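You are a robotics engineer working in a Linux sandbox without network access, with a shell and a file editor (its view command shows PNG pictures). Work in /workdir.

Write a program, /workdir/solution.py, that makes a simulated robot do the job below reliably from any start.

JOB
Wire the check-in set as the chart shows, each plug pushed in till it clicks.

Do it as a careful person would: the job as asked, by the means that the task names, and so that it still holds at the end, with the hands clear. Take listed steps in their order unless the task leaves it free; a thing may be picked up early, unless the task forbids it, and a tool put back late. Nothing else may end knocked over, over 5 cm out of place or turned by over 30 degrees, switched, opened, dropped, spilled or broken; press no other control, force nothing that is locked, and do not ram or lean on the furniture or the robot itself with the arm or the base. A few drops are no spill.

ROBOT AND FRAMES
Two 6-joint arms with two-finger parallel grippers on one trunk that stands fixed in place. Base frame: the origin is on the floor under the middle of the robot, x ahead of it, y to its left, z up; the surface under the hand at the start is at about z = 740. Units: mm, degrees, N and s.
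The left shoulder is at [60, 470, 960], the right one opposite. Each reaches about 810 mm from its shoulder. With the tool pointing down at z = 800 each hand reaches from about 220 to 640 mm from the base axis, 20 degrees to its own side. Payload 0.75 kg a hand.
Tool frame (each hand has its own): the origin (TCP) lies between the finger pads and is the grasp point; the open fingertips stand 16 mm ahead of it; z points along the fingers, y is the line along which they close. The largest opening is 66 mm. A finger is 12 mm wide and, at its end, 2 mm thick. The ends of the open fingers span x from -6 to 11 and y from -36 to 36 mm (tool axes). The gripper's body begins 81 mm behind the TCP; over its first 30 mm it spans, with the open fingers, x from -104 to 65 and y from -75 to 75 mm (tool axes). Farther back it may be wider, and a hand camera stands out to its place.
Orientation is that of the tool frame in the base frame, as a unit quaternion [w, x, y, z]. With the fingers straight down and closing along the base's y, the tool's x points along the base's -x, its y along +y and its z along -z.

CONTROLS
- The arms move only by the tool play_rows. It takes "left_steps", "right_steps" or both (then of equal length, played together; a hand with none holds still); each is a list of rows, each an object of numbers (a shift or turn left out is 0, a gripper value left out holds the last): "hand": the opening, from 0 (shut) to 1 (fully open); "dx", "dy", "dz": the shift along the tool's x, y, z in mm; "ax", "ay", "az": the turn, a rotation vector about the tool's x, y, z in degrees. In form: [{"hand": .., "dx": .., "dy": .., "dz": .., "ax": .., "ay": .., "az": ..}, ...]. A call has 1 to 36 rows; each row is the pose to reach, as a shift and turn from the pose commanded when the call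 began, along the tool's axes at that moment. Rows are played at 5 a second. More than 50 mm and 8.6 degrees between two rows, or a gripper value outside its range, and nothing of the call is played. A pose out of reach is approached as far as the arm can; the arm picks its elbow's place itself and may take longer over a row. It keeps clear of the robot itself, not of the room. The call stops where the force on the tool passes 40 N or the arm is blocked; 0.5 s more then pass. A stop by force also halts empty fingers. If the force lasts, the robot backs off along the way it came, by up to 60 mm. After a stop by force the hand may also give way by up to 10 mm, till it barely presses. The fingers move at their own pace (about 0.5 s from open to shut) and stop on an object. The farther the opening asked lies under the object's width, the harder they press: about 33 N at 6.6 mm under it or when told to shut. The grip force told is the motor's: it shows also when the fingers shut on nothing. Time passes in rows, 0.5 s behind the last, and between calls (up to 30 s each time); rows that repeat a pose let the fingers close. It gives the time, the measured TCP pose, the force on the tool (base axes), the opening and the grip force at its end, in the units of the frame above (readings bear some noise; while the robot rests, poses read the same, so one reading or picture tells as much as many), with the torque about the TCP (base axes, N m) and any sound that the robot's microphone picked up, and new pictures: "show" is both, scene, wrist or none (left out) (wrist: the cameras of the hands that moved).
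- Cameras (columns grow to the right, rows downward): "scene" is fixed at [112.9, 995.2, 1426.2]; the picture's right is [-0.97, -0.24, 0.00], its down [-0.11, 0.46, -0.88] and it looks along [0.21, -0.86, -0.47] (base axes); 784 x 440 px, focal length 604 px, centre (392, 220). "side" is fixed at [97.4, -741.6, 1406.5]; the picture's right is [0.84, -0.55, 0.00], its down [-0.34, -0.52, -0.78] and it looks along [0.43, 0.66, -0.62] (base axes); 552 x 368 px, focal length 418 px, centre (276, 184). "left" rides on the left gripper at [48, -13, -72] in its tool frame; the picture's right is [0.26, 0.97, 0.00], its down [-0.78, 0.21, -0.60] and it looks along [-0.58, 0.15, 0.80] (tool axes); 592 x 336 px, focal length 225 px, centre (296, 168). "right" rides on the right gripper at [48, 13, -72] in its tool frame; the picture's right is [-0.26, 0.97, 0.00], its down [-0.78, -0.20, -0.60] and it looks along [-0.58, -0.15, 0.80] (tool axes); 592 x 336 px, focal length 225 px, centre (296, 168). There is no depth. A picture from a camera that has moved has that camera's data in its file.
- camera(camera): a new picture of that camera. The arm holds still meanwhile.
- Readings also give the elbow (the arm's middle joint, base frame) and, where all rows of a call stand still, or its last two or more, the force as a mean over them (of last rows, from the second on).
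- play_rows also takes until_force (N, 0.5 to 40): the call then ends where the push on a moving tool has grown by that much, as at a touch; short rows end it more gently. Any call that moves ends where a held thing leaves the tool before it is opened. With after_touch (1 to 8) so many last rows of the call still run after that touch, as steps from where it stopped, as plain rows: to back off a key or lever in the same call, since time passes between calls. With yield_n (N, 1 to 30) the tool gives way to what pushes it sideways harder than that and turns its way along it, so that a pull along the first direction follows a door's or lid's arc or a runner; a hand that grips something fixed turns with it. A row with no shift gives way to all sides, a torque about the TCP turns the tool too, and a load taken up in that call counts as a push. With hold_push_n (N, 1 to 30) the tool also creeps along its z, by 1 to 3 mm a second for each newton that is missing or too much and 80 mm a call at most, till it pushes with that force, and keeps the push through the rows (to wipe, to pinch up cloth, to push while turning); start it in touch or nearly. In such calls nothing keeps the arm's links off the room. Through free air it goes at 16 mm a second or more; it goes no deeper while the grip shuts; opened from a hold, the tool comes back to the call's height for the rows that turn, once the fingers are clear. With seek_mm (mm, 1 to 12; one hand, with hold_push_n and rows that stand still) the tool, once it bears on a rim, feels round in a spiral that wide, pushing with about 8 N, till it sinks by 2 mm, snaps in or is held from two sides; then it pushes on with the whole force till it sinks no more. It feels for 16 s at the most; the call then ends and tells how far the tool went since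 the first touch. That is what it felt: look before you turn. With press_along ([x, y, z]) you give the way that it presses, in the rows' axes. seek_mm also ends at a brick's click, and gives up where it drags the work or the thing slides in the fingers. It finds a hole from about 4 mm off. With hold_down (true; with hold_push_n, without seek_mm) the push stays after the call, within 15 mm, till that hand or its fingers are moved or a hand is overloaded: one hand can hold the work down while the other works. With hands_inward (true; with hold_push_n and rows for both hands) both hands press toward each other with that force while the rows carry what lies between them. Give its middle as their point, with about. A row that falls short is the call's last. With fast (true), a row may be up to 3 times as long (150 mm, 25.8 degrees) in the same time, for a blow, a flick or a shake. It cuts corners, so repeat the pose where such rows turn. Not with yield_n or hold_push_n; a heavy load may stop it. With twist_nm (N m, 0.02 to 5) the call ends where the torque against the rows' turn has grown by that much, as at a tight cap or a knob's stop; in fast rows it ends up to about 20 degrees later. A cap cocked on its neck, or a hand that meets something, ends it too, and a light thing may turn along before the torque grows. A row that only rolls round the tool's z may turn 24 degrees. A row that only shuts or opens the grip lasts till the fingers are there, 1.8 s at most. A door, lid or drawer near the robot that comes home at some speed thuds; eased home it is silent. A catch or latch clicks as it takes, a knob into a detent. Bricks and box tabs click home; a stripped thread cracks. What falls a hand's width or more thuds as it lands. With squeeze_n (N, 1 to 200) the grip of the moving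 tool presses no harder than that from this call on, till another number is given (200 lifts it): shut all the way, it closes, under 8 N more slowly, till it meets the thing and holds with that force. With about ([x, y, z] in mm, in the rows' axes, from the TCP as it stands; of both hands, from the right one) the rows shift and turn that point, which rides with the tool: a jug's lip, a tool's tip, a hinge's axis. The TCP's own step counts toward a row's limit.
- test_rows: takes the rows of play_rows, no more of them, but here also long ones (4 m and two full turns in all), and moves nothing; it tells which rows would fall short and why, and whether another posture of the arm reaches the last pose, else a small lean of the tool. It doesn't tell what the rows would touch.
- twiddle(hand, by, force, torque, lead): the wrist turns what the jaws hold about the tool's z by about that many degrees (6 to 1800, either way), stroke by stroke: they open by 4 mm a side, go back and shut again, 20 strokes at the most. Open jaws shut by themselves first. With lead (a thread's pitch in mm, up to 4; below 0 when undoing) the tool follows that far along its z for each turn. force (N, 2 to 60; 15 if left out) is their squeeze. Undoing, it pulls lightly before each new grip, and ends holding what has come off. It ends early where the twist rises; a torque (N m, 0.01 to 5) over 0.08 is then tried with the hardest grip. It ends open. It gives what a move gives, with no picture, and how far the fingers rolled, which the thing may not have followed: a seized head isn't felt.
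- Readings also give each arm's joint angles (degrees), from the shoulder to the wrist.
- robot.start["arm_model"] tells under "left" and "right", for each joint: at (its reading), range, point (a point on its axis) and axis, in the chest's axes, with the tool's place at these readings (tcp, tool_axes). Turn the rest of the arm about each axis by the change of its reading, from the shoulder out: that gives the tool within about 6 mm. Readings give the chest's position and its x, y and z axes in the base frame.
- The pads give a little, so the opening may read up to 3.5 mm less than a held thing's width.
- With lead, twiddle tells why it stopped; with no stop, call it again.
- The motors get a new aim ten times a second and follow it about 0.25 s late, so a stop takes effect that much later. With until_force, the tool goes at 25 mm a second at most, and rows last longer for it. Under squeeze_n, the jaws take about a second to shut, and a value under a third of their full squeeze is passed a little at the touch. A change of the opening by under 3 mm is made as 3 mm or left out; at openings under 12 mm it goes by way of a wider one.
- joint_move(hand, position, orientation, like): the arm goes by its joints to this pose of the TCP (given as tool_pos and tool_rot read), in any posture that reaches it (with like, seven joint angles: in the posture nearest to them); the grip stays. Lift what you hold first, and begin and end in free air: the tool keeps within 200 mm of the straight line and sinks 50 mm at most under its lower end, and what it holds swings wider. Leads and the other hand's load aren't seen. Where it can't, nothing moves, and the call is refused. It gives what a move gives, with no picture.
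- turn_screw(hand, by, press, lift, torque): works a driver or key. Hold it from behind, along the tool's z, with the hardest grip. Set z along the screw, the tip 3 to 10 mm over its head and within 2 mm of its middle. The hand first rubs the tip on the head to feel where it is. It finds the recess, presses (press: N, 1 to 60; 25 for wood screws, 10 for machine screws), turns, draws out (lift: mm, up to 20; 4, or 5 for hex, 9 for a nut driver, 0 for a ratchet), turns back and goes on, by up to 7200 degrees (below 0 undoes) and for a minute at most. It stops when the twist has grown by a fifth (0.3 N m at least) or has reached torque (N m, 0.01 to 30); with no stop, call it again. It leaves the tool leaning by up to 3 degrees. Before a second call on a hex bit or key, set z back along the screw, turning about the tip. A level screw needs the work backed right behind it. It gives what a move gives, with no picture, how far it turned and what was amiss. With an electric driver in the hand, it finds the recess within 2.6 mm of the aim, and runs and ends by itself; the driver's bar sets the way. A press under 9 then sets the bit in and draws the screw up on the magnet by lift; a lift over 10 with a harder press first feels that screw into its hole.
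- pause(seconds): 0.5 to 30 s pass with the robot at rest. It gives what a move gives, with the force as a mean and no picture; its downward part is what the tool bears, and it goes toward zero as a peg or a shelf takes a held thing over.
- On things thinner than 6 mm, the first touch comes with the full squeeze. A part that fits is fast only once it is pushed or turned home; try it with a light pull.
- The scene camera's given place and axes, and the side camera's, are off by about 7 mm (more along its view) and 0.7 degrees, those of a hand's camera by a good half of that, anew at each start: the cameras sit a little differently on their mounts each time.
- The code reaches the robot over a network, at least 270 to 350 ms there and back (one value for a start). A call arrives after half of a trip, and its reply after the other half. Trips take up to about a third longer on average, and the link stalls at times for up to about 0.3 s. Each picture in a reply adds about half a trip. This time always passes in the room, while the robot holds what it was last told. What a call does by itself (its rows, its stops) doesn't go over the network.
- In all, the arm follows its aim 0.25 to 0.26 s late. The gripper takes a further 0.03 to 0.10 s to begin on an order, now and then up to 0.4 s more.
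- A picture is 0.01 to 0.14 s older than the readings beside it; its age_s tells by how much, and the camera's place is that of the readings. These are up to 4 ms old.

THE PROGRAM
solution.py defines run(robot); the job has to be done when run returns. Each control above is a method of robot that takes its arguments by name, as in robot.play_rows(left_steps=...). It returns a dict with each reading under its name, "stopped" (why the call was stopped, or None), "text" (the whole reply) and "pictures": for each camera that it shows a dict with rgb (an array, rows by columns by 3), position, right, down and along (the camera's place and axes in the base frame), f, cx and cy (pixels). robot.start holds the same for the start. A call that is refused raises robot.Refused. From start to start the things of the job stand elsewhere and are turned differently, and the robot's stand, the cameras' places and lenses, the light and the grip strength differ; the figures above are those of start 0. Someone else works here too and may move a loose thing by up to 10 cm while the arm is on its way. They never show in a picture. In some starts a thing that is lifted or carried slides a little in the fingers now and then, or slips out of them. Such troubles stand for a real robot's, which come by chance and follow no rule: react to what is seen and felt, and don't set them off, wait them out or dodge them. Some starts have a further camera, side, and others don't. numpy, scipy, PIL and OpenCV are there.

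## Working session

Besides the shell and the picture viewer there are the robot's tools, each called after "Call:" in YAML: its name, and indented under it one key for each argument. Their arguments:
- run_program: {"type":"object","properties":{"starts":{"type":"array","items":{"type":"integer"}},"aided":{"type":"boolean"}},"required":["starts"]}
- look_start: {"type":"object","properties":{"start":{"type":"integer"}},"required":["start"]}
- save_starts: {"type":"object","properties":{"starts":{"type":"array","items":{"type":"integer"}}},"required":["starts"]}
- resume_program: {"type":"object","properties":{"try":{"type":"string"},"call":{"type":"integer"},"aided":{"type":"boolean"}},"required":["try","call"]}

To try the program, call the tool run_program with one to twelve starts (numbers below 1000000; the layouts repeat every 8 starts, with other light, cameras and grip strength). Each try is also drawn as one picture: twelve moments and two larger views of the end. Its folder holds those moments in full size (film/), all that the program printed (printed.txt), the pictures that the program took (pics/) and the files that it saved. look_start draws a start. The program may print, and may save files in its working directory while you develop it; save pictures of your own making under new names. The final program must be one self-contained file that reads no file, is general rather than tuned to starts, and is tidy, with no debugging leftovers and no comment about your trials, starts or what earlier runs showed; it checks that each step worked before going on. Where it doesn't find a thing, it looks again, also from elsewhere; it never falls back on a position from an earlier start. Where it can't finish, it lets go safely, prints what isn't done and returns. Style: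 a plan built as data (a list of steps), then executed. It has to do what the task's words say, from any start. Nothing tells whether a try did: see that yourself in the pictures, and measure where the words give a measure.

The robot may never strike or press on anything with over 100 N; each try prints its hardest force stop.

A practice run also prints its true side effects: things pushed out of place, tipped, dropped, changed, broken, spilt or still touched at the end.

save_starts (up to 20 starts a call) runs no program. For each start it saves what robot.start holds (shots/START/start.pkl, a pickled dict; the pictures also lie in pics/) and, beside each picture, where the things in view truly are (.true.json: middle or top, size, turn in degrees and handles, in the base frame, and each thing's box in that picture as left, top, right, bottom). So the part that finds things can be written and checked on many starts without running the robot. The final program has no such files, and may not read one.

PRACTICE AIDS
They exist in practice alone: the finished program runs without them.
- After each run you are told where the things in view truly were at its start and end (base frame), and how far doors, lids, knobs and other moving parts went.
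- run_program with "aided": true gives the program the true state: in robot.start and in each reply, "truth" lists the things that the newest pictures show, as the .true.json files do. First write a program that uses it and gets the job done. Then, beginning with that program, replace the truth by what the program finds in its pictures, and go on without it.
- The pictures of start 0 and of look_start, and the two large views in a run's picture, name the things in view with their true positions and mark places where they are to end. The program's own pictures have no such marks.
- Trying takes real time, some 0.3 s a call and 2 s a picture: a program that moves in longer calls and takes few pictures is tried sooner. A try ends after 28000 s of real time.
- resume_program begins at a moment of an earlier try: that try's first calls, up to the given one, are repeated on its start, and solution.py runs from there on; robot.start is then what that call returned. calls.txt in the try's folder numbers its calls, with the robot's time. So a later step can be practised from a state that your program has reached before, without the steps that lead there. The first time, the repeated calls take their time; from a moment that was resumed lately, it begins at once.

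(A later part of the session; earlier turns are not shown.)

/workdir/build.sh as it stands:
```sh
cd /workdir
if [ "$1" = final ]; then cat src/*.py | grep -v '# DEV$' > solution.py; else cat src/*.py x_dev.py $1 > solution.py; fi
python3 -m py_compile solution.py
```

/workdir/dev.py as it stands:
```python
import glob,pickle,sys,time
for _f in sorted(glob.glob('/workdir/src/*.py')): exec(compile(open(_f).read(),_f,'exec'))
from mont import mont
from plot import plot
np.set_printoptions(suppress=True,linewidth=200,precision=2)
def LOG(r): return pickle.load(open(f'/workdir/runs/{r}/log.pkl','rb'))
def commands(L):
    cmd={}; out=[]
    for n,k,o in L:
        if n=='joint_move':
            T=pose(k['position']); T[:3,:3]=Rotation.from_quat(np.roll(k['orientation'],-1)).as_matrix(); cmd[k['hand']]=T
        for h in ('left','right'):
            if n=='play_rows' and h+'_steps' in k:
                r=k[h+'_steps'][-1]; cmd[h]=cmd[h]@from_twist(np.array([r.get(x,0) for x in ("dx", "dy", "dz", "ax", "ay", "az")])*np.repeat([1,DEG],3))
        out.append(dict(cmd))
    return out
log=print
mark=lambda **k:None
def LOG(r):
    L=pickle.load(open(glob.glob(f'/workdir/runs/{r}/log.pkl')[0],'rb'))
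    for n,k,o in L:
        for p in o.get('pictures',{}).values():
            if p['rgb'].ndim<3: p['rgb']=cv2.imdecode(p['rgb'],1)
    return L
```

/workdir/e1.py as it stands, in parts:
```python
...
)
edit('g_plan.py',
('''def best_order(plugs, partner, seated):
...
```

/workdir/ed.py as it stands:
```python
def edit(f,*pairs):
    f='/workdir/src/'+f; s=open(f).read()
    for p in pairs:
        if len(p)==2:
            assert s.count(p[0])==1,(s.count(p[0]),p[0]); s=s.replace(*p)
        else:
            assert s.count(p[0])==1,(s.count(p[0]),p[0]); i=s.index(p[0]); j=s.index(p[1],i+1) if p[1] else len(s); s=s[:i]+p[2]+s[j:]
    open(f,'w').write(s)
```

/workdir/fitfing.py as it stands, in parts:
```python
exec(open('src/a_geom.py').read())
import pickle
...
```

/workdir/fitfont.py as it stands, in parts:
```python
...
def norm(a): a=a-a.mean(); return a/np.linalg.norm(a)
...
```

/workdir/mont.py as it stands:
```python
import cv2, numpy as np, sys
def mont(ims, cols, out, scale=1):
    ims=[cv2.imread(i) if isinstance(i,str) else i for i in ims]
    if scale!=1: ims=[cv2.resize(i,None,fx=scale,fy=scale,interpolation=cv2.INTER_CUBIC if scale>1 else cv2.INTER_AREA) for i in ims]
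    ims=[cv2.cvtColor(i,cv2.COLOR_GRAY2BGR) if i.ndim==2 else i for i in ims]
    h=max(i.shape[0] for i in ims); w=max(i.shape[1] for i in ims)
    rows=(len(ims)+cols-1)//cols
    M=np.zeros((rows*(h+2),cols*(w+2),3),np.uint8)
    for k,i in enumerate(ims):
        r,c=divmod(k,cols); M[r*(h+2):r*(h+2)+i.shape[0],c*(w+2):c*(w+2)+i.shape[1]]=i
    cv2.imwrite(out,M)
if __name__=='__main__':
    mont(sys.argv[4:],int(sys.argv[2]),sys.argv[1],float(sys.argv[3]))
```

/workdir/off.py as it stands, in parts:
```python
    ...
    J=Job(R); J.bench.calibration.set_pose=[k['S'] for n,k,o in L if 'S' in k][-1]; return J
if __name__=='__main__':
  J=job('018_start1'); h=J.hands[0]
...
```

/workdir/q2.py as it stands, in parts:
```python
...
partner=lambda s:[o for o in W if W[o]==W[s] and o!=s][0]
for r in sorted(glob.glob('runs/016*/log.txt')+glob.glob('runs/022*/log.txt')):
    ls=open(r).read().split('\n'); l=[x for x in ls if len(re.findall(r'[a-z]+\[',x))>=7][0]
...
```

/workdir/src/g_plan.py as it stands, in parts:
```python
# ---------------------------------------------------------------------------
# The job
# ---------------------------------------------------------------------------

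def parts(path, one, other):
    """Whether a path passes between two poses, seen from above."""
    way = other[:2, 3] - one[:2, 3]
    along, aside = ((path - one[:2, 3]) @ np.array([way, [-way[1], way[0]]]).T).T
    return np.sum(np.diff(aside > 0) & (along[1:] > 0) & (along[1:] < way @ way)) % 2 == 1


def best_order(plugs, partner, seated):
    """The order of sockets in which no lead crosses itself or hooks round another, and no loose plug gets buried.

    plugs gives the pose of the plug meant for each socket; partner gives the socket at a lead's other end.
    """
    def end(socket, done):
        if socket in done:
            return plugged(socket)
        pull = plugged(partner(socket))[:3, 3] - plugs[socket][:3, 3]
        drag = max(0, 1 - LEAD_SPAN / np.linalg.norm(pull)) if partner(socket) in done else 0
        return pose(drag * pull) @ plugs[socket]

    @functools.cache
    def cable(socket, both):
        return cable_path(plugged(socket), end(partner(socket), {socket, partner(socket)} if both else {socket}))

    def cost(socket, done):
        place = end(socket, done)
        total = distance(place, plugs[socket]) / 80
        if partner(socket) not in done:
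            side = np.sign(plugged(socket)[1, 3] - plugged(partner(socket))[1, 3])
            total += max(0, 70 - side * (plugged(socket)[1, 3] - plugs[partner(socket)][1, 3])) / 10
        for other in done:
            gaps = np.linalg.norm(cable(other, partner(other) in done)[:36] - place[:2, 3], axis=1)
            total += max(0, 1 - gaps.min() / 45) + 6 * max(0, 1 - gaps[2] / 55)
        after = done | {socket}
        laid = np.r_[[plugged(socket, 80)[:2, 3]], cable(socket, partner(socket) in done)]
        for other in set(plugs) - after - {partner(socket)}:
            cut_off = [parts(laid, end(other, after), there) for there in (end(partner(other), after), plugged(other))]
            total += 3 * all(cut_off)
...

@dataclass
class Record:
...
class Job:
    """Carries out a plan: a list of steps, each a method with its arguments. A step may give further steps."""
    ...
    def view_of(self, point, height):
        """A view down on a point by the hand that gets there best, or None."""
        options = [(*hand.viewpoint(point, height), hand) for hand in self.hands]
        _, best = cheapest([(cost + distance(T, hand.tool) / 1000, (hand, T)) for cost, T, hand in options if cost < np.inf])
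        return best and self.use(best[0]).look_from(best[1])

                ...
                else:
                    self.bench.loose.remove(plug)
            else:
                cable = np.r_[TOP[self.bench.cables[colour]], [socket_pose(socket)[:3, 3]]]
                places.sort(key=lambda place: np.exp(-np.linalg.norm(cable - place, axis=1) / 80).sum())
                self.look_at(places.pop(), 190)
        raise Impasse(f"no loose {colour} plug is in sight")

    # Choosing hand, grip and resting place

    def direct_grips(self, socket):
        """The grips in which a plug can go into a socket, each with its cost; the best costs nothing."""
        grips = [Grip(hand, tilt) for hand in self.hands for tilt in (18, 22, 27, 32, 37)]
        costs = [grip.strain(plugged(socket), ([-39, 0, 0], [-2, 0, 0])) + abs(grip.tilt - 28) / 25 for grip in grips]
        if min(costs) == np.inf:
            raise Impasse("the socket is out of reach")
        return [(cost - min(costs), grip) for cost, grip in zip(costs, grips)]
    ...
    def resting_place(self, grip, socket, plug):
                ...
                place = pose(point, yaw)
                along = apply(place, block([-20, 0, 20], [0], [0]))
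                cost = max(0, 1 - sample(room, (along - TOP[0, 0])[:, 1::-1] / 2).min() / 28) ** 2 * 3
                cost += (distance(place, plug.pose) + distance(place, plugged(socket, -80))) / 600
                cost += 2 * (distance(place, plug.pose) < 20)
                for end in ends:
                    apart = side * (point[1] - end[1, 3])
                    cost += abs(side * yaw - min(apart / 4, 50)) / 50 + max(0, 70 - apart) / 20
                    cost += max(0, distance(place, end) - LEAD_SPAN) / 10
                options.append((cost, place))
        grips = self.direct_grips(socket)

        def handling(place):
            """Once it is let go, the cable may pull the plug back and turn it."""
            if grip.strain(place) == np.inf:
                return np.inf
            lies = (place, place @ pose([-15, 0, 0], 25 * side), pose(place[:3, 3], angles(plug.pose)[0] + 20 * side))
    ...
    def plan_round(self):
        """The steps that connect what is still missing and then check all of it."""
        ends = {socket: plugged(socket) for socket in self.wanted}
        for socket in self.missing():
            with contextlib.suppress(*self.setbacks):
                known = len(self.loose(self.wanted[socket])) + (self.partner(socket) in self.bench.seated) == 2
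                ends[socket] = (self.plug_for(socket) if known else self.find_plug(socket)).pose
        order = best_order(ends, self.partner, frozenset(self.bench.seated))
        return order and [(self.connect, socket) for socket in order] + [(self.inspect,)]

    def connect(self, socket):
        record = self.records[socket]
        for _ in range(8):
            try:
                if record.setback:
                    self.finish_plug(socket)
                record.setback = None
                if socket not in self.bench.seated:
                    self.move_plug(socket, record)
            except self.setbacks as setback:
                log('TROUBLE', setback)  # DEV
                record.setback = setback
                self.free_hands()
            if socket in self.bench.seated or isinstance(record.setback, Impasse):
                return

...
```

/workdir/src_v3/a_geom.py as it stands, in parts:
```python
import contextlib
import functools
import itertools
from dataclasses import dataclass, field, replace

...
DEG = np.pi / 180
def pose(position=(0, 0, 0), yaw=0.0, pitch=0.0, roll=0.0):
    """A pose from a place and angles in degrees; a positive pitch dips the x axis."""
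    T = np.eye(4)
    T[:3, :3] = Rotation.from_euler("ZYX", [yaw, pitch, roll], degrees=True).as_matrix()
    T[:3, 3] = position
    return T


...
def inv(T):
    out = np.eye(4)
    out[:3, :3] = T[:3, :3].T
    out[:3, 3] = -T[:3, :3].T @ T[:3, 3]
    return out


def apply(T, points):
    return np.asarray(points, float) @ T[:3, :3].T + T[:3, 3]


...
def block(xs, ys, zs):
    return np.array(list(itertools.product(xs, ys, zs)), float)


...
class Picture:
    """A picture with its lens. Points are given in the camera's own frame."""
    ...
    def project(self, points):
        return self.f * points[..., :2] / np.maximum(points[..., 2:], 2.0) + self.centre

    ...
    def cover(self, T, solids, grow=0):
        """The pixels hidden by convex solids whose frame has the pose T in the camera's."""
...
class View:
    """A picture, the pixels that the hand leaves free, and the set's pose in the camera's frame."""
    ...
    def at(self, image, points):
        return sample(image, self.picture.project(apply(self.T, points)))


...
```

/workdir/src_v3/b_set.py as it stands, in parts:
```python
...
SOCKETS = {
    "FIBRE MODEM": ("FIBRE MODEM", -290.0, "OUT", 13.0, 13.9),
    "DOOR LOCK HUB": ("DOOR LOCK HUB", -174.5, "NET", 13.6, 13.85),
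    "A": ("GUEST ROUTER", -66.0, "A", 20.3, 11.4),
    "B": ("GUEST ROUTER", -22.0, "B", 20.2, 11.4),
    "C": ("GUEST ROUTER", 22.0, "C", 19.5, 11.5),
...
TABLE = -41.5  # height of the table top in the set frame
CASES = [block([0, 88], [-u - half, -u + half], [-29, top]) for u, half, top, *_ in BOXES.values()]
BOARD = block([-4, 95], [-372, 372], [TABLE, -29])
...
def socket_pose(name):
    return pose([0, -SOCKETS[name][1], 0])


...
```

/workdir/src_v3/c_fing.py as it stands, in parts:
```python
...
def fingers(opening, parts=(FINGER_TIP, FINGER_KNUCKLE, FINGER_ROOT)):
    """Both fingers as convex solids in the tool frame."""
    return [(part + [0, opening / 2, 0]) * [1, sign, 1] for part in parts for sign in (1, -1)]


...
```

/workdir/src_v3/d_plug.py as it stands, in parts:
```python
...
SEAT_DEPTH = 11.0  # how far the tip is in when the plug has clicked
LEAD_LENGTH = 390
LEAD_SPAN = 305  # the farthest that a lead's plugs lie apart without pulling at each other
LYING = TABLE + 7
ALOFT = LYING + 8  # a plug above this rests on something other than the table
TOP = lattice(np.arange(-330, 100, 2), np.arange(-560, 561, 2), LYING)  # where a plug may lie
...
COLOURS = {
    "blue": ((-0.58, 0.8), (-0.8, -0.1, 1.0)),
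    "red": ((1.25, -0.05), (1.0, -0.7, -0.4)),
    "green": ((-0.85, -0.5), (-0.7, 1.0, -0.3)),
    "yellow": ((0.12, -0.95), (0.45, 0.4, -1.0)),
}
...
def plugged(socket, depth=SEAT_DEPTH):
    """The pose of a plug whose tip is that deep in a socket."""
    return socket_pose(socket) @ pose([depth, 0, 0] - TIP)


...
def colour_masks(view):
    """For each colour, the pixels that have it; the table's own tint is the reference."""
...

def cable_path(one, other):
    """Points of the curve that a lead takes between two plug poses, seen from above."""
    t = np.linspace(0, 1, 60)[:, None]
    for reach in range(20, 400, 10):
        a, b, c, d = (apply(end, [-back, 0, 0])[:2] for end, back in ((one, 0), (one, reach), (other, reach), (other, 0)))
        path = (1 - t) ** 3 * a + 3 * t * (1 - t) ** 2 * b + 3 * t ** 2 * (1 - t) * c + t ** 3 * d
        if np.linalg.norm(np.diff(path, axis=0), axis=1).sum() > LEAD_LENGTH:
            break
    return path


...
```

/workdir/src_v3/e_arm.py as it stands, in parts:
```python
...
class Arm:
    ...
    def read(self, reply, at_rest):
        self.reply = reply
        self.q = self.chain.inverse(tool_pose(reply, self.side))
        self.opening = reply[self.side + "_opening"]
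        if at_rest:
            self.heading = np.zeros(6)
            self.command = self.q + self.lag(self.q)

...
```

View /workdir/v/a.png

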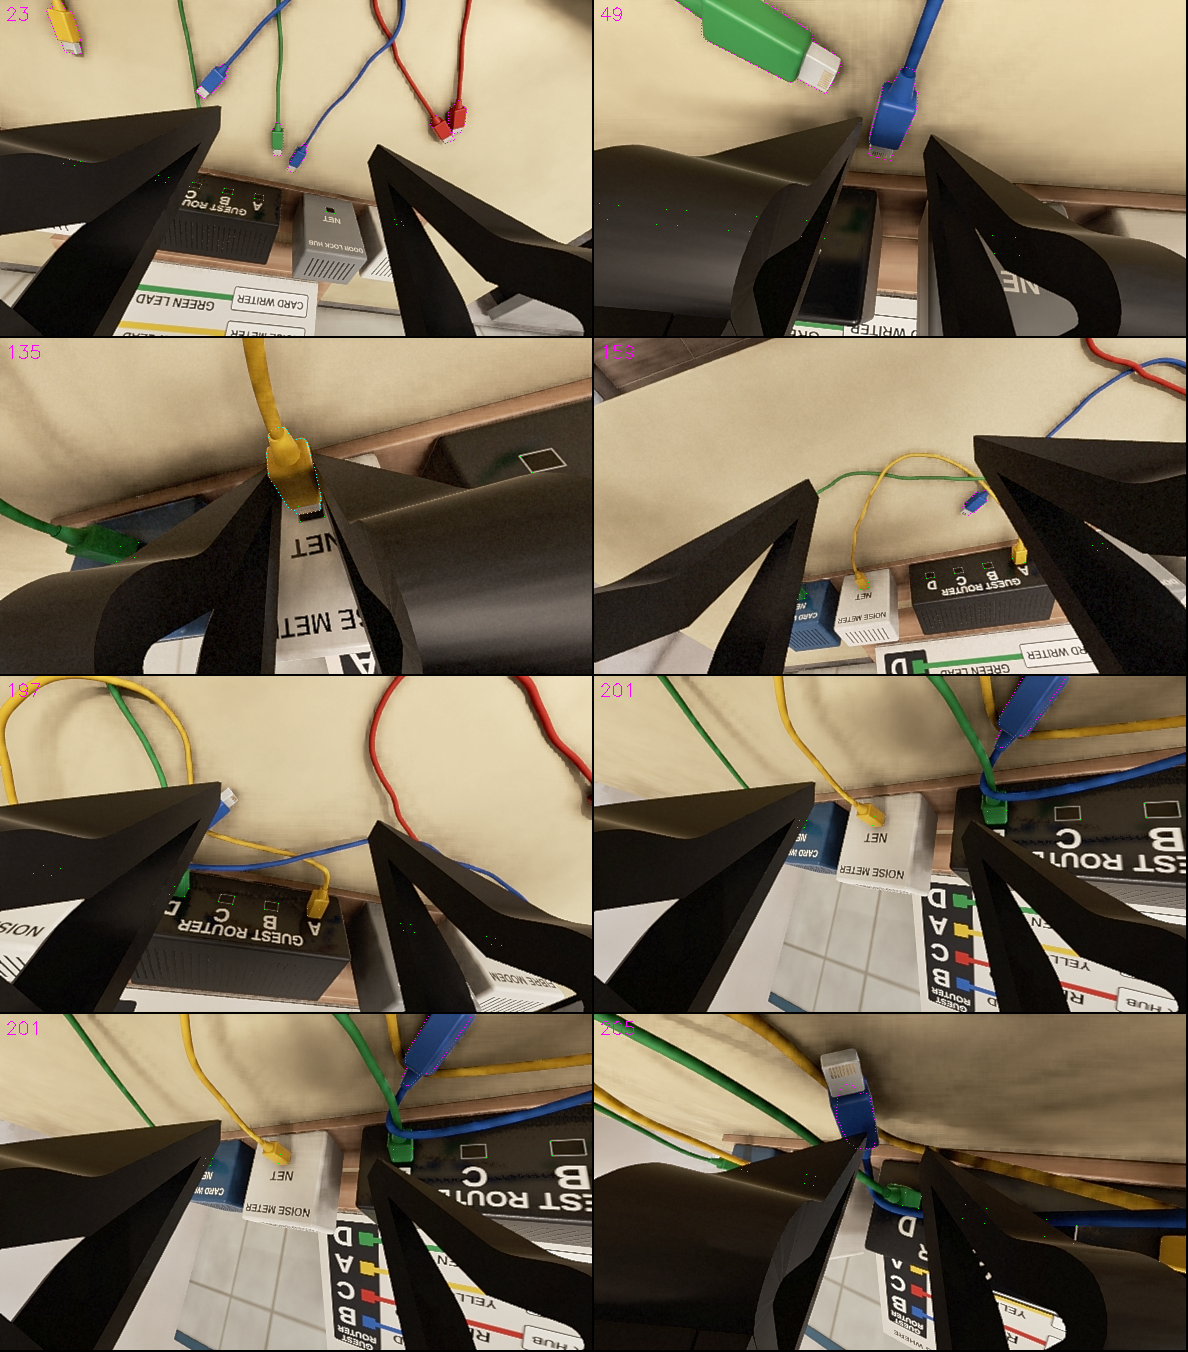

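```bash
cd /workdir && cat > q3.py <<'E'
from dev import *
def overpasses(view,masks):
    """For each pair of colours, the count of pixels at which the first lead runs over the second."""
    bridged={}
    for colour,mask in masks.items():
        bridged[colour]=np.zeros_like(mask)
        for a in np.arange(0,180,9)*DEG:
            probe=np.zeros((25,25),np.uint8)
            probe[tuple(np.round(12+np.outer([np.sin(a),np.cos(a)],[-12,-9,-7,7,9,12])).astype(int))]=1
            bridged[colour]|=cv2.erode(mask.astype(np.uint8),probe,borderValue=0)>0
    return {(u,l):int(np.sum(masks[u]&bridged[l])) for u,l in itertools.permutations(masks,2)}
BG={'blue':(255,80,0),'red':(0,0,255),'green':(0,160,0),'yellow':(0,200,230)}
if __name__=='__main__':
  ims=[]
  for r in sorted(glob.glob('runs/'+sys.argv[1])):
    L=LOG(r[5:]); ls=open(r+'/log.txt').read().split('\n'); n=int([l for l in ls if ' order' in l][0].split()[0])
    im=np.full(TOP.shape,255,np.uint8); votes={}; t=time.time()
    for i in range(n-6,n+1):
        _,k,o=L[i]
        if 'plugs' not in k: continue
        h=k['h']; pic=Picture(o['pictures'][h]); T=k['mount']@inv(k['tool'])
        fixed = [*CASES, BOARD, block([100, 360], [-240, 240], [TABLE, 20])]
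        v=View(pic,~pic.cover(k['mount'],fingers(66),3)&~pic.cover(T,fixed,1),T); m=colour_masks(v)
        for c in m: im[v.at(m[c],TOP-[0,0,4.5])>.5]=BG[c]
        for p,c in overpasses(v,m).items():
            if c: votes.setdefault(p,[]).append(c)
    print(r,votes,'%.1f'%(time.time()-t))
    im=np.ascontiguousarray(im[::-1,::-1])
    for s in SOCKETS: cv2.putText(im,s[0].lower() if len(s)>1 else s,(int(280+SOCKETS[s][1]/2)-4,48),0,.4,(0,0,0))
    ims.append(im[30:])
  mont(ims,2,'v/a.png')
E
python3 q3.py '016*' ; python3 q3.py '022*'
```

```text
runs/016_start16 {('green', 'yellow'): [27, 18, 32, 31], ('yellow', 'green'): [5, 15, 19, 10]} 0.3
runs/016_start17 {} 0.2
runs/016_start18 {} 0.2
runs/016_start19 {('green', 'yellow'): [13, 9, 20], ('yellow', 'green'): [1]} 0.2
runs/016_start20 {('blue', 'red'): [3], ('blue', 'green'): [4]} 0.2
runs/016_start21 {} 0.2
runs/016_start22 {} 0.3
runs/016_start23 {} 0.3
runs/022_start24 {('green', 'yellow'): [27, 15, 25, 24], ('yellow', 'green'): [1, 10, 15, 6]} 0.3
runs/022_start25 {} 0.2
runs/022_start26 {} 0.2
runs/022_start27 {('green', 'yellow'): [15, 11, 4]} 0.2
runs/022_start28 {('blue', 'red'): [6], ('blue', 'green'): [8]} 0.2
runs/022_start29 {} 0.2
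runs/022_start30 {} 0.2
runs/022_start31 {} 0.2
```

View /workdir/v/a.png

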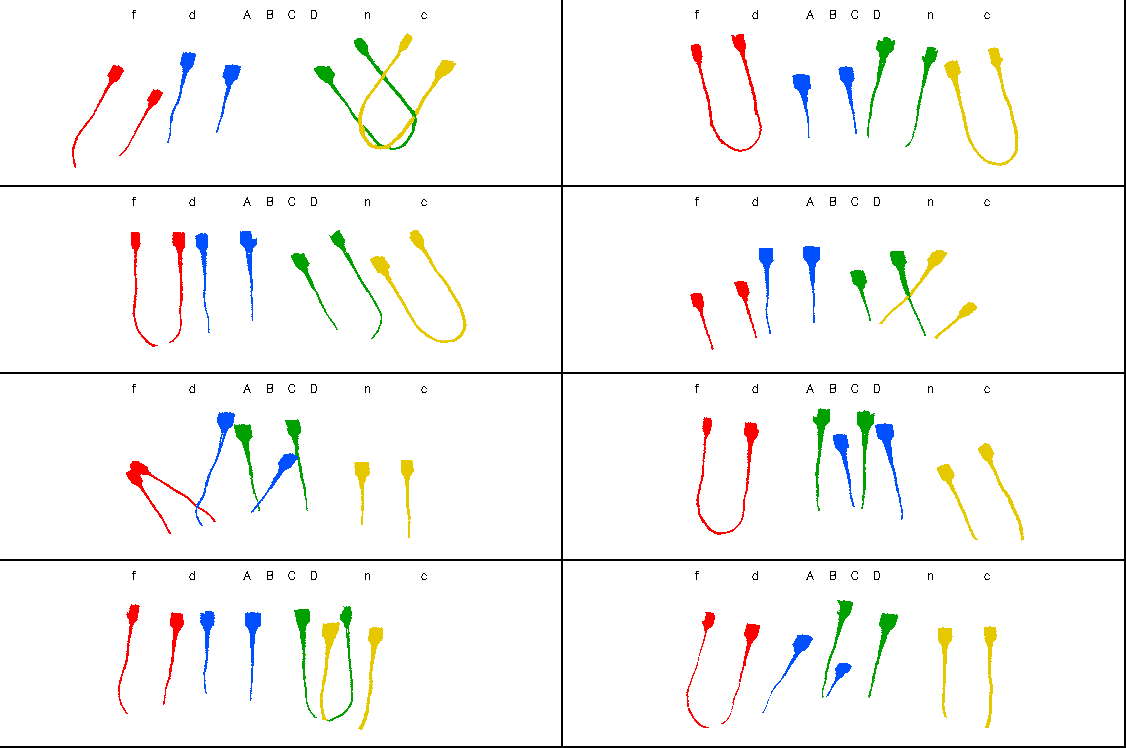

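```bash
cd /workdir && cat > q4.py <<'E'
from dev import *
import dev,re
from q3 import BG
W={'FIBRE MODEM':'blue','B':'blue','DOOR LOCK HUB':'red','C':'red','NOISE METER':'yellow','A':'yellow','CARD WRITER':'green','D':'green'}
# overlay model curves on real pictures
dev.LEAD_LENGTH=int(sys.argv[1]); ims=[]
for a in sys.argv[2:]:
    if '_' in a: L=LOG(a); continue
    i=int(a)
    while 'plugs' not in L[i][1]: i-=1
    _,k,o=L[i]; pic=Picture(o['pictures'][k['h']]); T=k['mount']@inv(k['tool']); im=np.ascontiguousarray(pic.rgb[...,::-1].astype(np.uint8))
    for c in BG:
        e=[P for cc,P,s in k['plugs'] if cc==c]+[plugged(s) for s,cc in k['seated'].items() if cc==c]
        if len(e)==2:
            p=cable_path(*e); p=np.c_[p,np.full(len(p),LYING)]
            for u in pic.project(apply(T,p)): cv2.circle(im,tuple(np.round(u).astype(int)),1,(255,0,255),-1)
    ims.append(im)
mont(ims,2,'v/a.png')
E
python3 q4.py 460 022_start28 150 151 022_start24 20 022_start29 30 023_start1020 159 197
```

```text
(no output)
```

View /workdir/v/a.png

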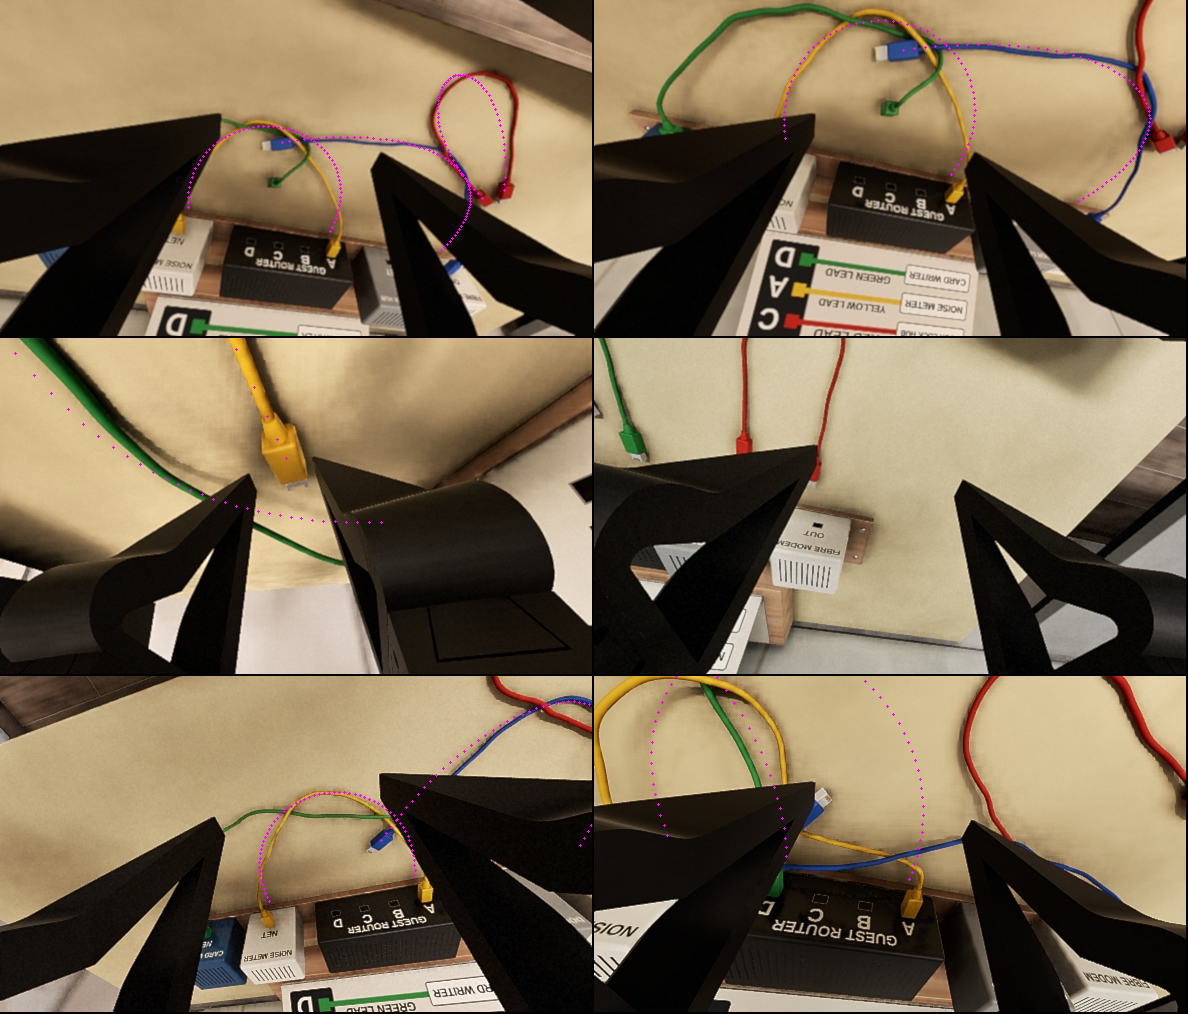

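```bash
cd /workdir && cat > e2.py <<'E'
from ed import edit
edit('a_geom.py',('import functools\n','import functools\nimport heapq\n'))
edit('d_plug.py',
('''LEAD_LENGTH = 390
LEAD_SPAN = 305  # the farthest that a lead's plugs lie apart without pulling at each other
''',''),
('''def cable_path(one, other):''','''# ---------------------------------------------------------------------------
# Reading''','''# ---------------------------------------------------------------------------
# Leads, seen from above, and the order that keeps them from tangling
# ---------------------------------------------------------------------------

LEAD_LENGTH = 470  # from the middle of one plug to that of the other
SLACK_SPAN = 305  # plugs this far apart still lie at ease
TAUT_SPAN = 385  # beyond this, one drags the other along


def cable_path(one, other, trailing=False):
    """Points 10 mm apart on the curve of a lead between two plug poses; a trailing plug turns with its cable."""
    t = np.linspace(0, 1, 60)[:, None]
    for reach in range(20, 700, 10):
        a, b, c, d = np.r_[apply(one, block([0, -reach], [0], [0])), apply(other, block([-reach, 0], [0], [0]))][:, :2]
        c = (b + d) / 2 if trailing else c
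        path = (1 - t) ** 3 * a + 3 * t * (1 - t) ** 2 * b + 3 * t ** 2 * (1 - t) * c + t ** 3 * d
        run = np.r_[0, np.cumsum(np.linalg.norm(np.diff(path, axis=0), axis=1))]
        if run[-1] > LEAD_LENGTH:
            break
    return np.column_stack([np.interp(np.linspace(0, run[-1], LEAD_LENGTH // 10 + 1), run, axis) for axis in path.T])


def crossings(one, other):
    """The pairs of indices at which two paths cross."""
    def straddles(path, lines):
        normals = np.diff(lines, axis=0)[:, ::-1] * [1, -1]
        return np.diff(path @ normals.T > (lines[:-1] * normals).sum(axis=1), axis=0)

    return np.argwhere(straddles(one, other) & straddles(other, one).T)


def overpass(upper, lower):
    """The count of pixels at which one colour mask interrupts a line of another."""
    bridged = np.zeros_like(lower)
    for angle, scale in itertools.product(np.arange(0, 180, 9) * DEG, (1, 1.6)):
        probe = np.zeros((41, 41), np.uint8)
        offsets = scale * np.outer([np.sin(angle), np.cos(angle)], [-12, -9, -7, 7, 9, 12])
        probe[tuple(np.round(20 + offsets).astype(int))] = 1
        bridged |= cv2.erode(lower.astype(np.uint8), probe, borderValue=0) > 0
    return int(np.sum(upper & bridged))


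@dataclass(frozen=True, eq=False)
class Lead:
    """One way that a lead lies: the pose of the plug meant for each of its sockets, and which of them are in."""

    colour: str
    ends: dict
    seated: frozenset
    moved: frozenset = frozenset()

    def partner(self, socket):
        return next(other for other in self.ends if other != socket)

    @functools.cache
    def path(self, start=None):
        first, last = sorted(self.ends, key=lambda socket: socket not in self.seated)
        path = cable_path(self.ends[first], self.ends[last], bool(self.moved) and last not in self.seated)
        return path[::-1] if start == last else path

    @functools.cache
    def moves(self):
        """What can be done next, as (cost, socket, the lead afterwards).

        A plug can go into its socket or, once the other one is in, be laid aside in front of that.
        """
        options = []
        for socket in [socket for socket in self.ends if socket not in self.seated]:
            partner, goal = self.partner(socket), plugged(socket)
            other = self.ends[partner]
            side = np.sign(goal[1, 3] - plugged(partner)[1, 3])
            pull = goal[:3, 3] - other[:3, 3]
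            drag = pull * max(0, 1 - TAUT_SPAN / np.linalg.norm(pull))
            cost = max(0, np.linalg.norm(pull) - SLACK_SPAN) / 80 + max(0, 70 - side * pull[1]) / 10
            options.append((cost, socket, Lead(self.colour, {socket: goal, partner: pose(drag) @ other},
                                               self.seated | {socket}, self.moved | {socket})))
            if partner in self.seated and socket not in self.moved:
                aside = pose([-130, other[1, 3] + 120 * side, LYING], 25 * side)
                options.append((1.2, socket, replace(self, ends={socket: aside, partner: other}, moved=self.moved | {socket})))
        return options


@functools.cache
def hindrance(socket, before, after, other, under):
    """How much another lead, which may lie over this one, hinders a move; and whether the two cross afterwards."""
    start, goal = before.path(socket)[0], after.path(socket)[0]
    cost = max(0, 1 - np.linalg.norm(other.path() - start, axis=1).min() / 45)
    cost += sum(6 * max(0, 1 - np.linalg.norm(other.path(end)[2] - start) / 55) for end in other.seated)
    if under:
        met = crossings(before.path(socket), other.path())
        passed = crossings(np.array([start, goal - [20, 0]]), other.path())
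        cost += 3 * (len(met) % 2) * (len(passed) % 2)  # one gets hooked round the other
        for end in set(other.ends) - other.seated:  # a loose end gets carried along
            cost += sum(3 * max(0, 1 - own / 25) * max(0, 1 - their / 25)
                        for own, their in crossings(before.path(socket), other.path(end)))
    return cost, len(crossings(after.path(), other.path())) > 0


def best_moves(leads, stacked):
    """The least hindered moves that seat all plugs, each a socket and the place to lay its plug aside, or None.

    stacked holds the pairs of colours (upper, lower) of leads that lie across each other.
    """
    count = itertools.count()
    queue, reached = [(0, next(count), tuple(leads), frozenset(stacked), [])], set()
    while True:
        total, _, leads, stacked, moves = heapq.heappop(queue)
        state = stacked, tuple((lead.seated, lead.moved) for lead in leads)
        if not any(lead.moves() for lead in leads):
            log('order', total, [s if p is None else s + '~' for s, p in moves], len(reached))  # DEV
            return moves
        if state in reached:
            continue
        reached.add(state)
        for lead in leads:
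            for cost, socket, after in lead.moves():
                stack = {pair for pair in stacked if lead.colour not in pair}
                for other in [other for other in leads if other is not lead]:
                    pairs = stacked & {(lead.colour, other.colour), (other.colour, lead.colour)}
                    extra, crossed = hindrance(socket, lead, after, other, (other.colour, lead.colour) in pairs)
                    cost += extra
                    stack |= (pairs or {(lead.colour, other.colour)}) if crossed else set()
                move = socket, None if socket in after.seated else after.ends[socket]
                heapq.heappush(queue, (total + cost, next(count), tuple(after if other is lead else other for other in leads),
                                       frozenset(stack), moves + [move]))


'''))
edit('g_plan.py',
('def parts(','@dataclass',''),
('LEAD_SPAN) / 10','SLACK_SPAN) / 10'),
('''        order = best_order(ends, self.partner, frozenset(self.bench.seated))
        return order and [(self.connect, socket) for socket in order] + [(self.inspect,)]
''','''        leads = [Lead(colour, {socket: ends[socket] for socket in ends if self.wanted[socket] == colour},
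                      frozenset(socket for socket in self.bench.seated if self.wanted[socket] == colour))
                 for colour in COLOURS]
        stacked = [pair for one, other in itertools.combinations(leads, 2) for pair in self.stacking(one, other)]
        steps = [(self.connect, socket) if place is None else (self.lay_aside, socket, place)
                 for socket, place in best_moves(leads, stacked)]
        return steps and steps + [(self.inspect,)]
'''),
('''    # Choosing hand, grip''','''    def stacking(self, one, other):
        """Look at where two leads cross; gives the pairs of colours (upper, lower) seen there."""
        pairs = (one.colour, other.colour), (other.colour, one.colour)
        votes = np.zeros(2)
        for index, _ in crossings(one.path(), other.path()) if one.moves() or other.moves() else []:
            with contextlib.suppress(*self.setbacks):
                view = self.view_of(np.r_[one.path()[index], LYING], 130)
                if view:
                    masks = colour_masks(view)
                    votes += [overpass(masks[upper], masks[lower]) for upper, lower in pairs]
                log('cross', pairs[0], one.path()[index], votes, bool(view))  # DEV
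        return [pair for pair, vote in zip(pairs, votes) if vote > 2 + 0.2 * votes.max()]

    # Choosing hand, grip'''),
('''    def connect(self, socket):''','''    def lay_aside(self, socket, place):
        pass

    def connect(self, socket):'''))
E
python3 e2.py
cat > x_e4.py <<'E'

_pr=Job.plan_round
def pr(self):
    if getattr(self,'once',0): return
    self.once=1; _pr(self); self.missing=lambda:[]; self.wanted={}
Job.plan_round=pr
E
cat > q2.py <<'E'
from dev import *
import re,dev
W={'FIBRE MODEM':'blue','B':'blue','DOOR LOCK HUB':'red','C':'red','NOISE METER':'yellow','A':'yellow','CARD WRITER':'green','D':'green'}
partner=lambda s:[o for o in W if W[o]==W[s] and o!=s][0]
N={'FIBRE MODEM':'b','DOOR LOCK HUB':'c','NOISE METER':'a','CARD WRITER':'d'}
def leads_of(r):
    ls=open(r).read().split('\n'); l=[x for x in ls if len(re.findall(r'[a-z]+\[',x))>=7][0]
    P=[(c,pose(np.array(p.split(),float),float(a.split()[0]))) for c,p,a in re.findall(r'([a-z]+)\[([^\]]*)\]\[([^\]]*)\]',l)]
    ends={s:max([T for c,T in P if c==W[s]],key=lambda T:np.sign(socket_pose(s)[1,3]-socket_pose(partner(s))[1,3])*apply(T,[-40,0,0])[1]) for s in W}
    return [Lead(c,{s:ends[s] for s in W if W[s]==c},frozenset()) for c in COLOURS]
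if __name__=='__main__':
  dev.log=lambda *a:print('   %.1f'%a[1],''.join(N.get(s.rstrip('~'),s.rstrip('~'))+'~'*('~' in s) for s in a[2]),a[3],end='')
  for r in sorted(glob.glob('runs/022*/log.txt')):
    leads=leads_of(r); X=[(a.colour,b.colour) for a,b in itertools.combinations(leads,2) if len(crossings(a.path(),b.path()))]
    print(r[9:16],X,end=''); t=time.time()
    for f in itertools.product((1,-1),repeat=len(X)): best_moves(leads,[x[::k] for x,k in zip(X,f)])
    print('  %.1fs'%(time.time()-t))
E
python3 q2.py; sh build.sh x_e4.py
```

```text
start24 [('green', 'yellow')]   3.2 bDCBcAda 409   3.5 bCBcAa~daD 567  0.2s
start25 []   3.2 BCcbAa~daD 462  0.2s
start26 []   2.4 BAadDCc~bc 403  0.2s
start27 [('green', 'yellow')]   3.1 BdADCbca 172   1.9 BAadDCbc 93  0.1s
start28 [('blue', 'red'), ('blue', 'green')]   2.9 dDBCcbAa 167   2.9 dDBCcbAa 138   3.0 dDBCcbAa 179   3.0 dDBCcbAa 161  0.2s
start29 [('blue', 'green')]   9.9 bB~dD~BCAcDa 725   7.7 dD~Cc~bcBADa 405  0.2s
start30 [('green', 'yellow')]   1.2 BdDaCcbA 165   1.1 BaAdDCcb 224  0.2s
start31 [('blue', 'green')]   3.0 AadDBCcb 367   3.0 AadDBCcb 278  0.2s
```

```bash
cd /workdir && cat > e3.py <<'E'
from ed import edit
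edit('d_plug.py',
('''    @functools.cache
    def moves(self):''','''    @functools.cache
    def reach(self):
        """The path, drawn on beyond both plugs: what lies right before a nose may as well be under it."""
        path = self.path()
        return np.r_[[path[0] + 6 * (path[0] - path[1])], path, [path[-1] + 6 * (path[-1] - path[-2])]]

    @functools.cache
    def moves(self):'''),
('options.append((1.2,','options.append((2,'),
('''    if under:
        met =''','''def best_moves''','''    if under:
        met = crossings(before.path(socket), other.reach())
        passed = crossings(np.array([start, goal - [20, 0]]), other.reach())
        cost += 3 * (len(met) % 2) * (len(passed) % 2)  # one gets hooked round the other
        for (index, _), end in itertools.product(met, set(other.ends) - other.seated):  # a loose end is carried along
            overhang = np.linalg.norm(other.path(end)[0] - before.path(socket)[index])
            cost += 3 * max(0, 1 - index / 25) * max(0, 1 - overhang / 200)
    return cost, len(crossings(after.path(), other.reach() if under else other.path())) > 0


'''))
E
python3 e3.py; python3 q2.py;  sh build.sh x_e4.py
```

```text
start24 [('green', 'yellow')]   2.6 BDCbcAda 161   2.7 BCbcADda 201  0.1s
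start25 []   4.0 BCcbAa~daD 470  0.2s
start26 []   2.5 BAadDCcb 225  0.1s
start27 [('green', 'yellow')]   2.6 BdADCbca 91   1.6 BAadDCbc 77  0.1s
start28 [('blue', 'red'), ('blue', 'green')]   6.1 bB~dDBCcAa 322   2.9 dDBCbcAa 136   6.8 dbDBCcAa 320   2.9 dDBCbcAa 129  0.2s
start29 [('blue', 'green')]   11.2 bB~AadDBCc 602   8.6 dD~bCcBADa 385  0.2s
start30 [('green', 'yellow')]   1.2 BdDaCcbA 131   1.1 BaAdDCcb 147  0.1s
start31 [('blue', 'green')]   3.0 AadDBCcb 244   3.0 AadDBCcb 167  0.1s
```

Call:
run_program:
  starts: [1000,1003,1004,1005,1006,1007]
  aided: true

```text
start 1000: the program ran to its end; ended at 122 s after 32 calls; force stops 0; side effects: none; picture: runs/024_start1000/film.png
truly, at the start (base frame, mm): blue lead middle [345.0, 101.0, 742.0]; blue plug middle [476.0, 86.0, 746.0], turned -116.0 degrees; blue plug middle [437.0, 5.0, 746.0], turned -116.0 degrees; red lead middle [356.0, 282.0, 742.0]; red plug middle [478.0, 232.0, 746.0], turned -132.0 degrees; red plug middle [418.0, 165.0, 746.0], turned -132.0 degrees; yellow lead middle [310.0, -294.0, 744.0]; yellow plug middle [432.0, -347.0, 746.0], turned -135.0 degrees; yellow plug middle [368.0, -411.0, 746.0], turned -132.0 degrees; green lead middle [310.0, -273.0, 744.0]; green plug middle [400.0, -176.0, 746.0], turned -64.0 degrees; green plug middle [441.0, -257.0, 747.0], turned -63.0 degrees
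truly, at the end (base frame, mm): blue lead middle [345.0, 101.0, 742.0]; blue plug middle [476.0, 86.0, 746.0], turned -116.0 degrees; blue plug middle [437.0, 5.0, 746.0], turned -116.0 degrees; red lead middle [356.0, 282.0, 742.0]; red plug middle [478.0, 232.0, 746.0], turned -132.0 degrees; red plug middle [418.0, 165.0, 746.0], turned -132.0 degrees; yellow lead middle [310.0, -294.0, 744.0]; yellow plug middle [432.0, -347.0, 746.0], turned -135.0 degrees; yellow plug middle [368.0, -411.0, 746.0], turned -132.0 degrees; green lead middle [310.0, -273.0, 744.0]; green plug middle [400.0, -176.0, 746.0], turned -64.0 degrees; green plug middle [441.0, -257.0, 747.0], turned -63.0 degrees

start 1003: the program ran to its end; ended at 140 s after 34 calls; force stops 0; side effects: none; picture: runs/024_start1003/film.png
truly, at the start (base frame, mm): blue lead middle [328.0, 77.0, 736.0]; blue plug middle [456.0, 110.0, 740.0], turned -95.0 degrees; blue plug middle [448.0, 20.0, 740.0], turned -95.0 degrees; red lead middle [268.0, 194.0, 736.0]; red plug middle [386.0, 255.0, 740.0], turned -83.0 degrees; red plug middle [398.0, 166.0, 740.0], turned -83.0 degrees; yellow lead middle [280.0, -153.0, 739.0]; yellow plug middle [410.0, -228.0, 740.0], turned -132.0 degrees; yellow plug middle [300.0, -276.0, 740.0], turned -145.0 degrees; green lead middle [281.0, -133.0, 737.0]; green plug middle [390.0, -66.0, 740.0], turned -81.0 degrees; green plug middle [417.0, -152.0, 741.0], turned -84.0 degrees
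truly, at the end (base frame, mm): blue lead middle [328.0, 77.0, 736.0]; blue plug middle [456.0, 110.0, 740.0], turned -95.0 degrees; blue plug middle [448.0, 20.0, 740.0], turned -95.0 degrees; red lead middle [268.0, 194.0, 736.0]; red plug middle [386.0, 255.0, 740.0], turned -83.0 degrees; red plug middle [398.0, 166.0, 740.0], turned -83.0 degrees; yellow lead middle [280.0, -153.0, 739.0]; yellow plug middle [410.0, -228.0, 740.0], turned -132.0 degrees; yellow plug middle [300.0, -276.0, 740.0], turned -145.0 degrees; green lead middle [281.0, -133.0, 737.0]; green plug middle [390.0, -66.0, 740.0], turned -81.0 degrees; green plug middle [417.0, -152.0, 741.0], turned -84.0 degrees

start 1004: the program ran to its end; ended at 111 s after 28 calls; force stops 0; side effects: none; picture: runs/024_start1004/film.png
truly, at the start (base frame, mm): blue lead middle [330.0, 158.0, 735.0]; blue plug middle [478.0, 177.0, 737.0], turned -98.0 degrees; blue plug middle [411.0, 48.0, 737.0], turned -118.0 degrees; red lead middle [281.0, 249.0, 734.0]; red plug middle [348.0, 347.0, 737.0], turned -51.0 degrees; red plug middle [369.0, 340.0, 737.0], turned -27.0 degrees; yellow lead middle [293.0, -164.0, 733.0]; yellow plug middle [410.0, -101.0, 737.0], turned -82.0 degrees; yellow plug middle [423.0, -191.0, 737.0], turned -82.0 degrees; green lead middle [349.0, 58.0, 733.0]; green plug middle [459.0, 141.0, 737.0], turned -73.0 degrees; green plug middle [478.0, 44.0, 737.0], turned -74.0 degrees
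truly, at the end (base frame, mm): blue lead middle [330.0, 158.0, 735.0]; blue plug middle [478.0, 177.0, 737.0], turned -98.0 degrees; blue plug middle [411.0, 48.0, 737.0], turned -118.0 degrees; red lead middle [281.0, 249.0, 734.0]; red plug middle [348.0, 347.0, 737.0], turned -51.0 degrees; red plug middle [369.0, 340.0, 737.0], turned -27.0 degrees; yellow lead middle [293.0, -164.0, 733.0]; yellow plug middle [410.0, -101.0, 737.0], turned -82.0 degrees; yellow plug middle [423.0, -191.0, 737.0], turned -82.0 degrees; green lead middle [349.0, 58.0, 733.0]; green plug middle [459.0, 141.0, 737.0], turned -73.0 degrees; green plug middle [478.0, 44.0, 737.0], turned -74.0 degrees

start 1005: the program ran to its end; ended at 116 s after 28 calls; force stops 0; side effects: none; picture: runs/024_start1005/film.png
truly, at the start (base frame, mm): blue lead middle [325.0, -22.0, 746.0]; blue plug middle [428.0, 61.0, 748.0], turned -71.0 degrees; blue plug middle [458.0, -24.0, 748.0], turned -72.0 degrees; red lead middle [308.0, 285.0, 744.0]; red plug middle [433.0, 329.0, 748.0], turned -90.0 degrees; red plug middle [432.0, 239.0, 748.0], turned -90.0 degrees; yellow lead middle [311.0, -257.0, 744.0]; yellow plug middle [392.0, -152.0, 748.0], turned -57.0 degrees; yellow plug middle [441.0, -227.0, 748.0], turned -57.0 degrees; green lead middle [352.0, 53.0, 744.0]; green plug middle [474.0, 105.0, 748.0], turned -87.0 degrees; green plug middle [479.0, 15.0, 748.0], turned -87.0 degrees; wiring chart middle [795.0, 95.0, 934.0], turned -84.0 degrees
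truly, at the end (base frame, mm): blue lead middle [325.0, -22.0, 746.0]; blue plug middle [428.0, 61.0, 748.0], turned -71.0 degrees; blue plug middle [458.0, -24.0, 748.0], turned -72.0 degrees; red lead middle [308.0, 285.0, 744.0]; red plug middle [433.0, 329.0, 748.0], turned -90.0 degrees; red plug middle [432.0, 239.0, 748.0], turned -90.0 degrees; yellow lead middle [311.0, -257.0, 744.0]; yellow plug middle [392.0, -152.0, 748.0], turned -57.0 degrees; yellow plug middle [441.0, -227.0, 748.0], turned -57.0 degrees; green lead middle [352.0, 53.0, 744.0]; green plug middle [474.0, 105.0, 748.0], turned -87.0 degrees; green plug middle [479.0, 15.0, 748.0], turned -87.0 degrees

start 1006: the program ran to its end; ended at 112 s after 28 calls; force stops 0; side effects: none; picture: runs/024_start1006/film.png
truly, at the start (base frame, mm): blue lead middle [341.0, 23.0, 741.0]; blue plug middle [474.0, 34.0, 745.0], turned -105.0 degrees; blue plug middle [451.0, -53.0, 745.0], turned -105.0 degrees; red lead middle [387.0, 183.0, 741.0]; red plug middle [520.0, 175.0, 745.0], turned -113.0 degrees; red plug middle [484.0, 92.0, 745.0], turned -113.0 degrees; yellow lead middle [265.0, -202.0, 742.0]; yellow plug middle [398.0, -199.0, 745.0], turned -108.0 degrees; yellow plug middle [369.0, -285.0, 745.0], turned -109.0 degrees; green lead middle [305.0, -174.0, 741.0]; green plug middle [436.0, -151.0, 745.0], turned -100.0 degrees; green plug middle [421.0, -239.0, 745.0], turned -100.0 degrees; wiring chart middle [781.0, -186.0, 931.0], turned -103.0 degrees
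truly, at the end (base frame, mm): blue lead middle [341.0, 23.0, 741.0]; blue plug middle [474.0, 34.0, 745.0], turned -105.0 degrees; blue plug middle [451.0, -53.0, 745.0], turned -105.0 degrees; red lead middle [387.0, 183.0, 741.0]; red plug middle [520.0, 175.0, 745.0], turned -113.0 degrees; red plug middle [484.0, 92.0, 745.0], turned -113.0 degrees; yellow lead middle [265.0, -202.0, 742.0]; yellow plug middle [398.0, -199.0, 745.0], turned -108.0 degrees; yellow plug middle [369.0, -285.0, 745.0], turned -109.0 degrees; green lead middle [305.0, -174.0, 741.0]; green plug middle [436.0, -151.0, 745.0], turned -100.0 degrees; green plug middle [421.0, -239.0, 745.0], turned -100.0 degrees

start 1007: the program ran to its end; ended at 134 s after 32 calls; force stops 0; side effects: none; picture: runs/024_start1007/film.png
truly, at the start (base frame, mm): blue lead middle [281.0, 70.0, 742.0]; blue plug middle [411.0, 29.0, 745.0], turned -127.0 degrees; blue plug middle [348.0, -43.0, 745.0], turned -127.0 degrees; red lead middle [343.0, 215.0, 741.0]; red plug middle [475.0, 211.0, 745.0], turned -112.0 degrees; red plug middle [442.0, 127.0, 745.0], turned -111.0 degrees; yellow lead middle [268.0, -287.0, 741.0]; yellow plug middle [396.0, -252.0, 745.0], turned -95.0 degrees; yellow plug middle [388.0, -342.0, 745.0], turned -95.0 degrees; green lead middle [335.0, -56.0, 741.0]; green plug middle [468.0, -60.0, 745.0], turned -112.0 degrees; green plug middle [434.0, -144.0, 745.0], turned -112.0 degrees
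truly, at the end (base frame, mm): blue lead middle [281.0, 70.0, 742.0]; blue plug middle [411.0, 29.0, 745.0], turned -127.0 degrees; blue plug middle [348.0, -43.0, 745.0], turned -127.0 degrees; red lead middle [343.0, 215.0, 741.0]; red plug middle [475.0, 211.0, 745.0], turned -112.0 degrees; red plug middle [442.0, 127.0, 745.0], turned -111.0 degrees; yellow lead middle [268.0, -287.0, 741.0]; yellow plug middle [396.0, -252.0, 745.0], turned -95.0 degrees; yellow plug middle [388.0, -342.0, 745.0], turned -95.0 degrees; green lead middle [335.0, -56.0, 741.0]; green plug middle [468.0, -60.0, 745.0], turned -112.0 degrees; green plug middle [434.0, -144.0, 745.0], turned -112.0 degrees
```

```bash
cd /workdir && for r in runs/024*; do echo $r; grep 'cross\|order' $r/log.txt | sed "s/[',]//g;s/FIBRE //g; s/DOOR LOCK //g; s/NOISE //g; s/CARD //g"; done; cat > q5.py <<'E'
from dev import *
ims=[]
for r in sorted(glob.glob('runs/024*')):
    L=LOG(r[5:]); i=[int(l.split()[0]) for l in open(r+'/log.txt') if 'cross' in l][-1]
    while not L[i][2].get('pictures'): i-=1
    ims.append(np.ascontiguousarray(list(L[i][2]['pictures'].values())[0]['rgb'][:220,:,::-1]))
mont(ims,2,'v/a.png')
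E
python3 q5.py
```

```text
runs/024_start1000
29 cross (green yellow) [-114.6 -200.9] [50. 11.] True
30 cross (green yellow) [-195.5 -243.4] [88. 62.] True
30 cross (green yellow) [-255.6 -199.6] [88. 62.] False
31 cross (green yellow) [-219.9 -163.4] [106.  95.] True
31 order 2.66 [B C MODEM HUB D A WRITER METER] 143
runs/024_start1003
32 cross (green yellow) [-187.1 -127.3] [11. 54.] True
32 cross (green yellow) [-288.9 -141.2] [11. 54.] False
32 cross (green yellow) [-324.7 -103.4] [11. 54.] False
33 cross (green yellow) [-279.1  -79.8] [27. 88.] True
33 order 5.36 [B WRITER A D C MODEM HUB METER] 207
runs/024_start1004
26 cross (blue red) [-266.1  147.7] [ 4. 15.] True
26 cross (blue red) [-300.1  134. ] [ 4. 15.] False
27 cross (blue green) [-218.4   47.4] [12.  0.] True
27 order 6.59 [WRITER MODEM D B C HUB A METER] 316
runs/024_start1005
27 cross (blue green) [-207.9  -23. ] [17.  0.] True
27 order 11.18 [MODEM B~ A METER WRITER D B C HUB] 607
runs/024_start1006
27 cross (green yellow) [-288.6 -100.8] [0. 0.] False
27 order 1.25 [B METER A WRITER D C HUB MODEM] 242
runs/024_start1007
31 cross (blue green) [-234.1   34. ] [4. 0.] True
31 order 3.01 [A METER WRITER D B C HUB MODEM] 236
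```

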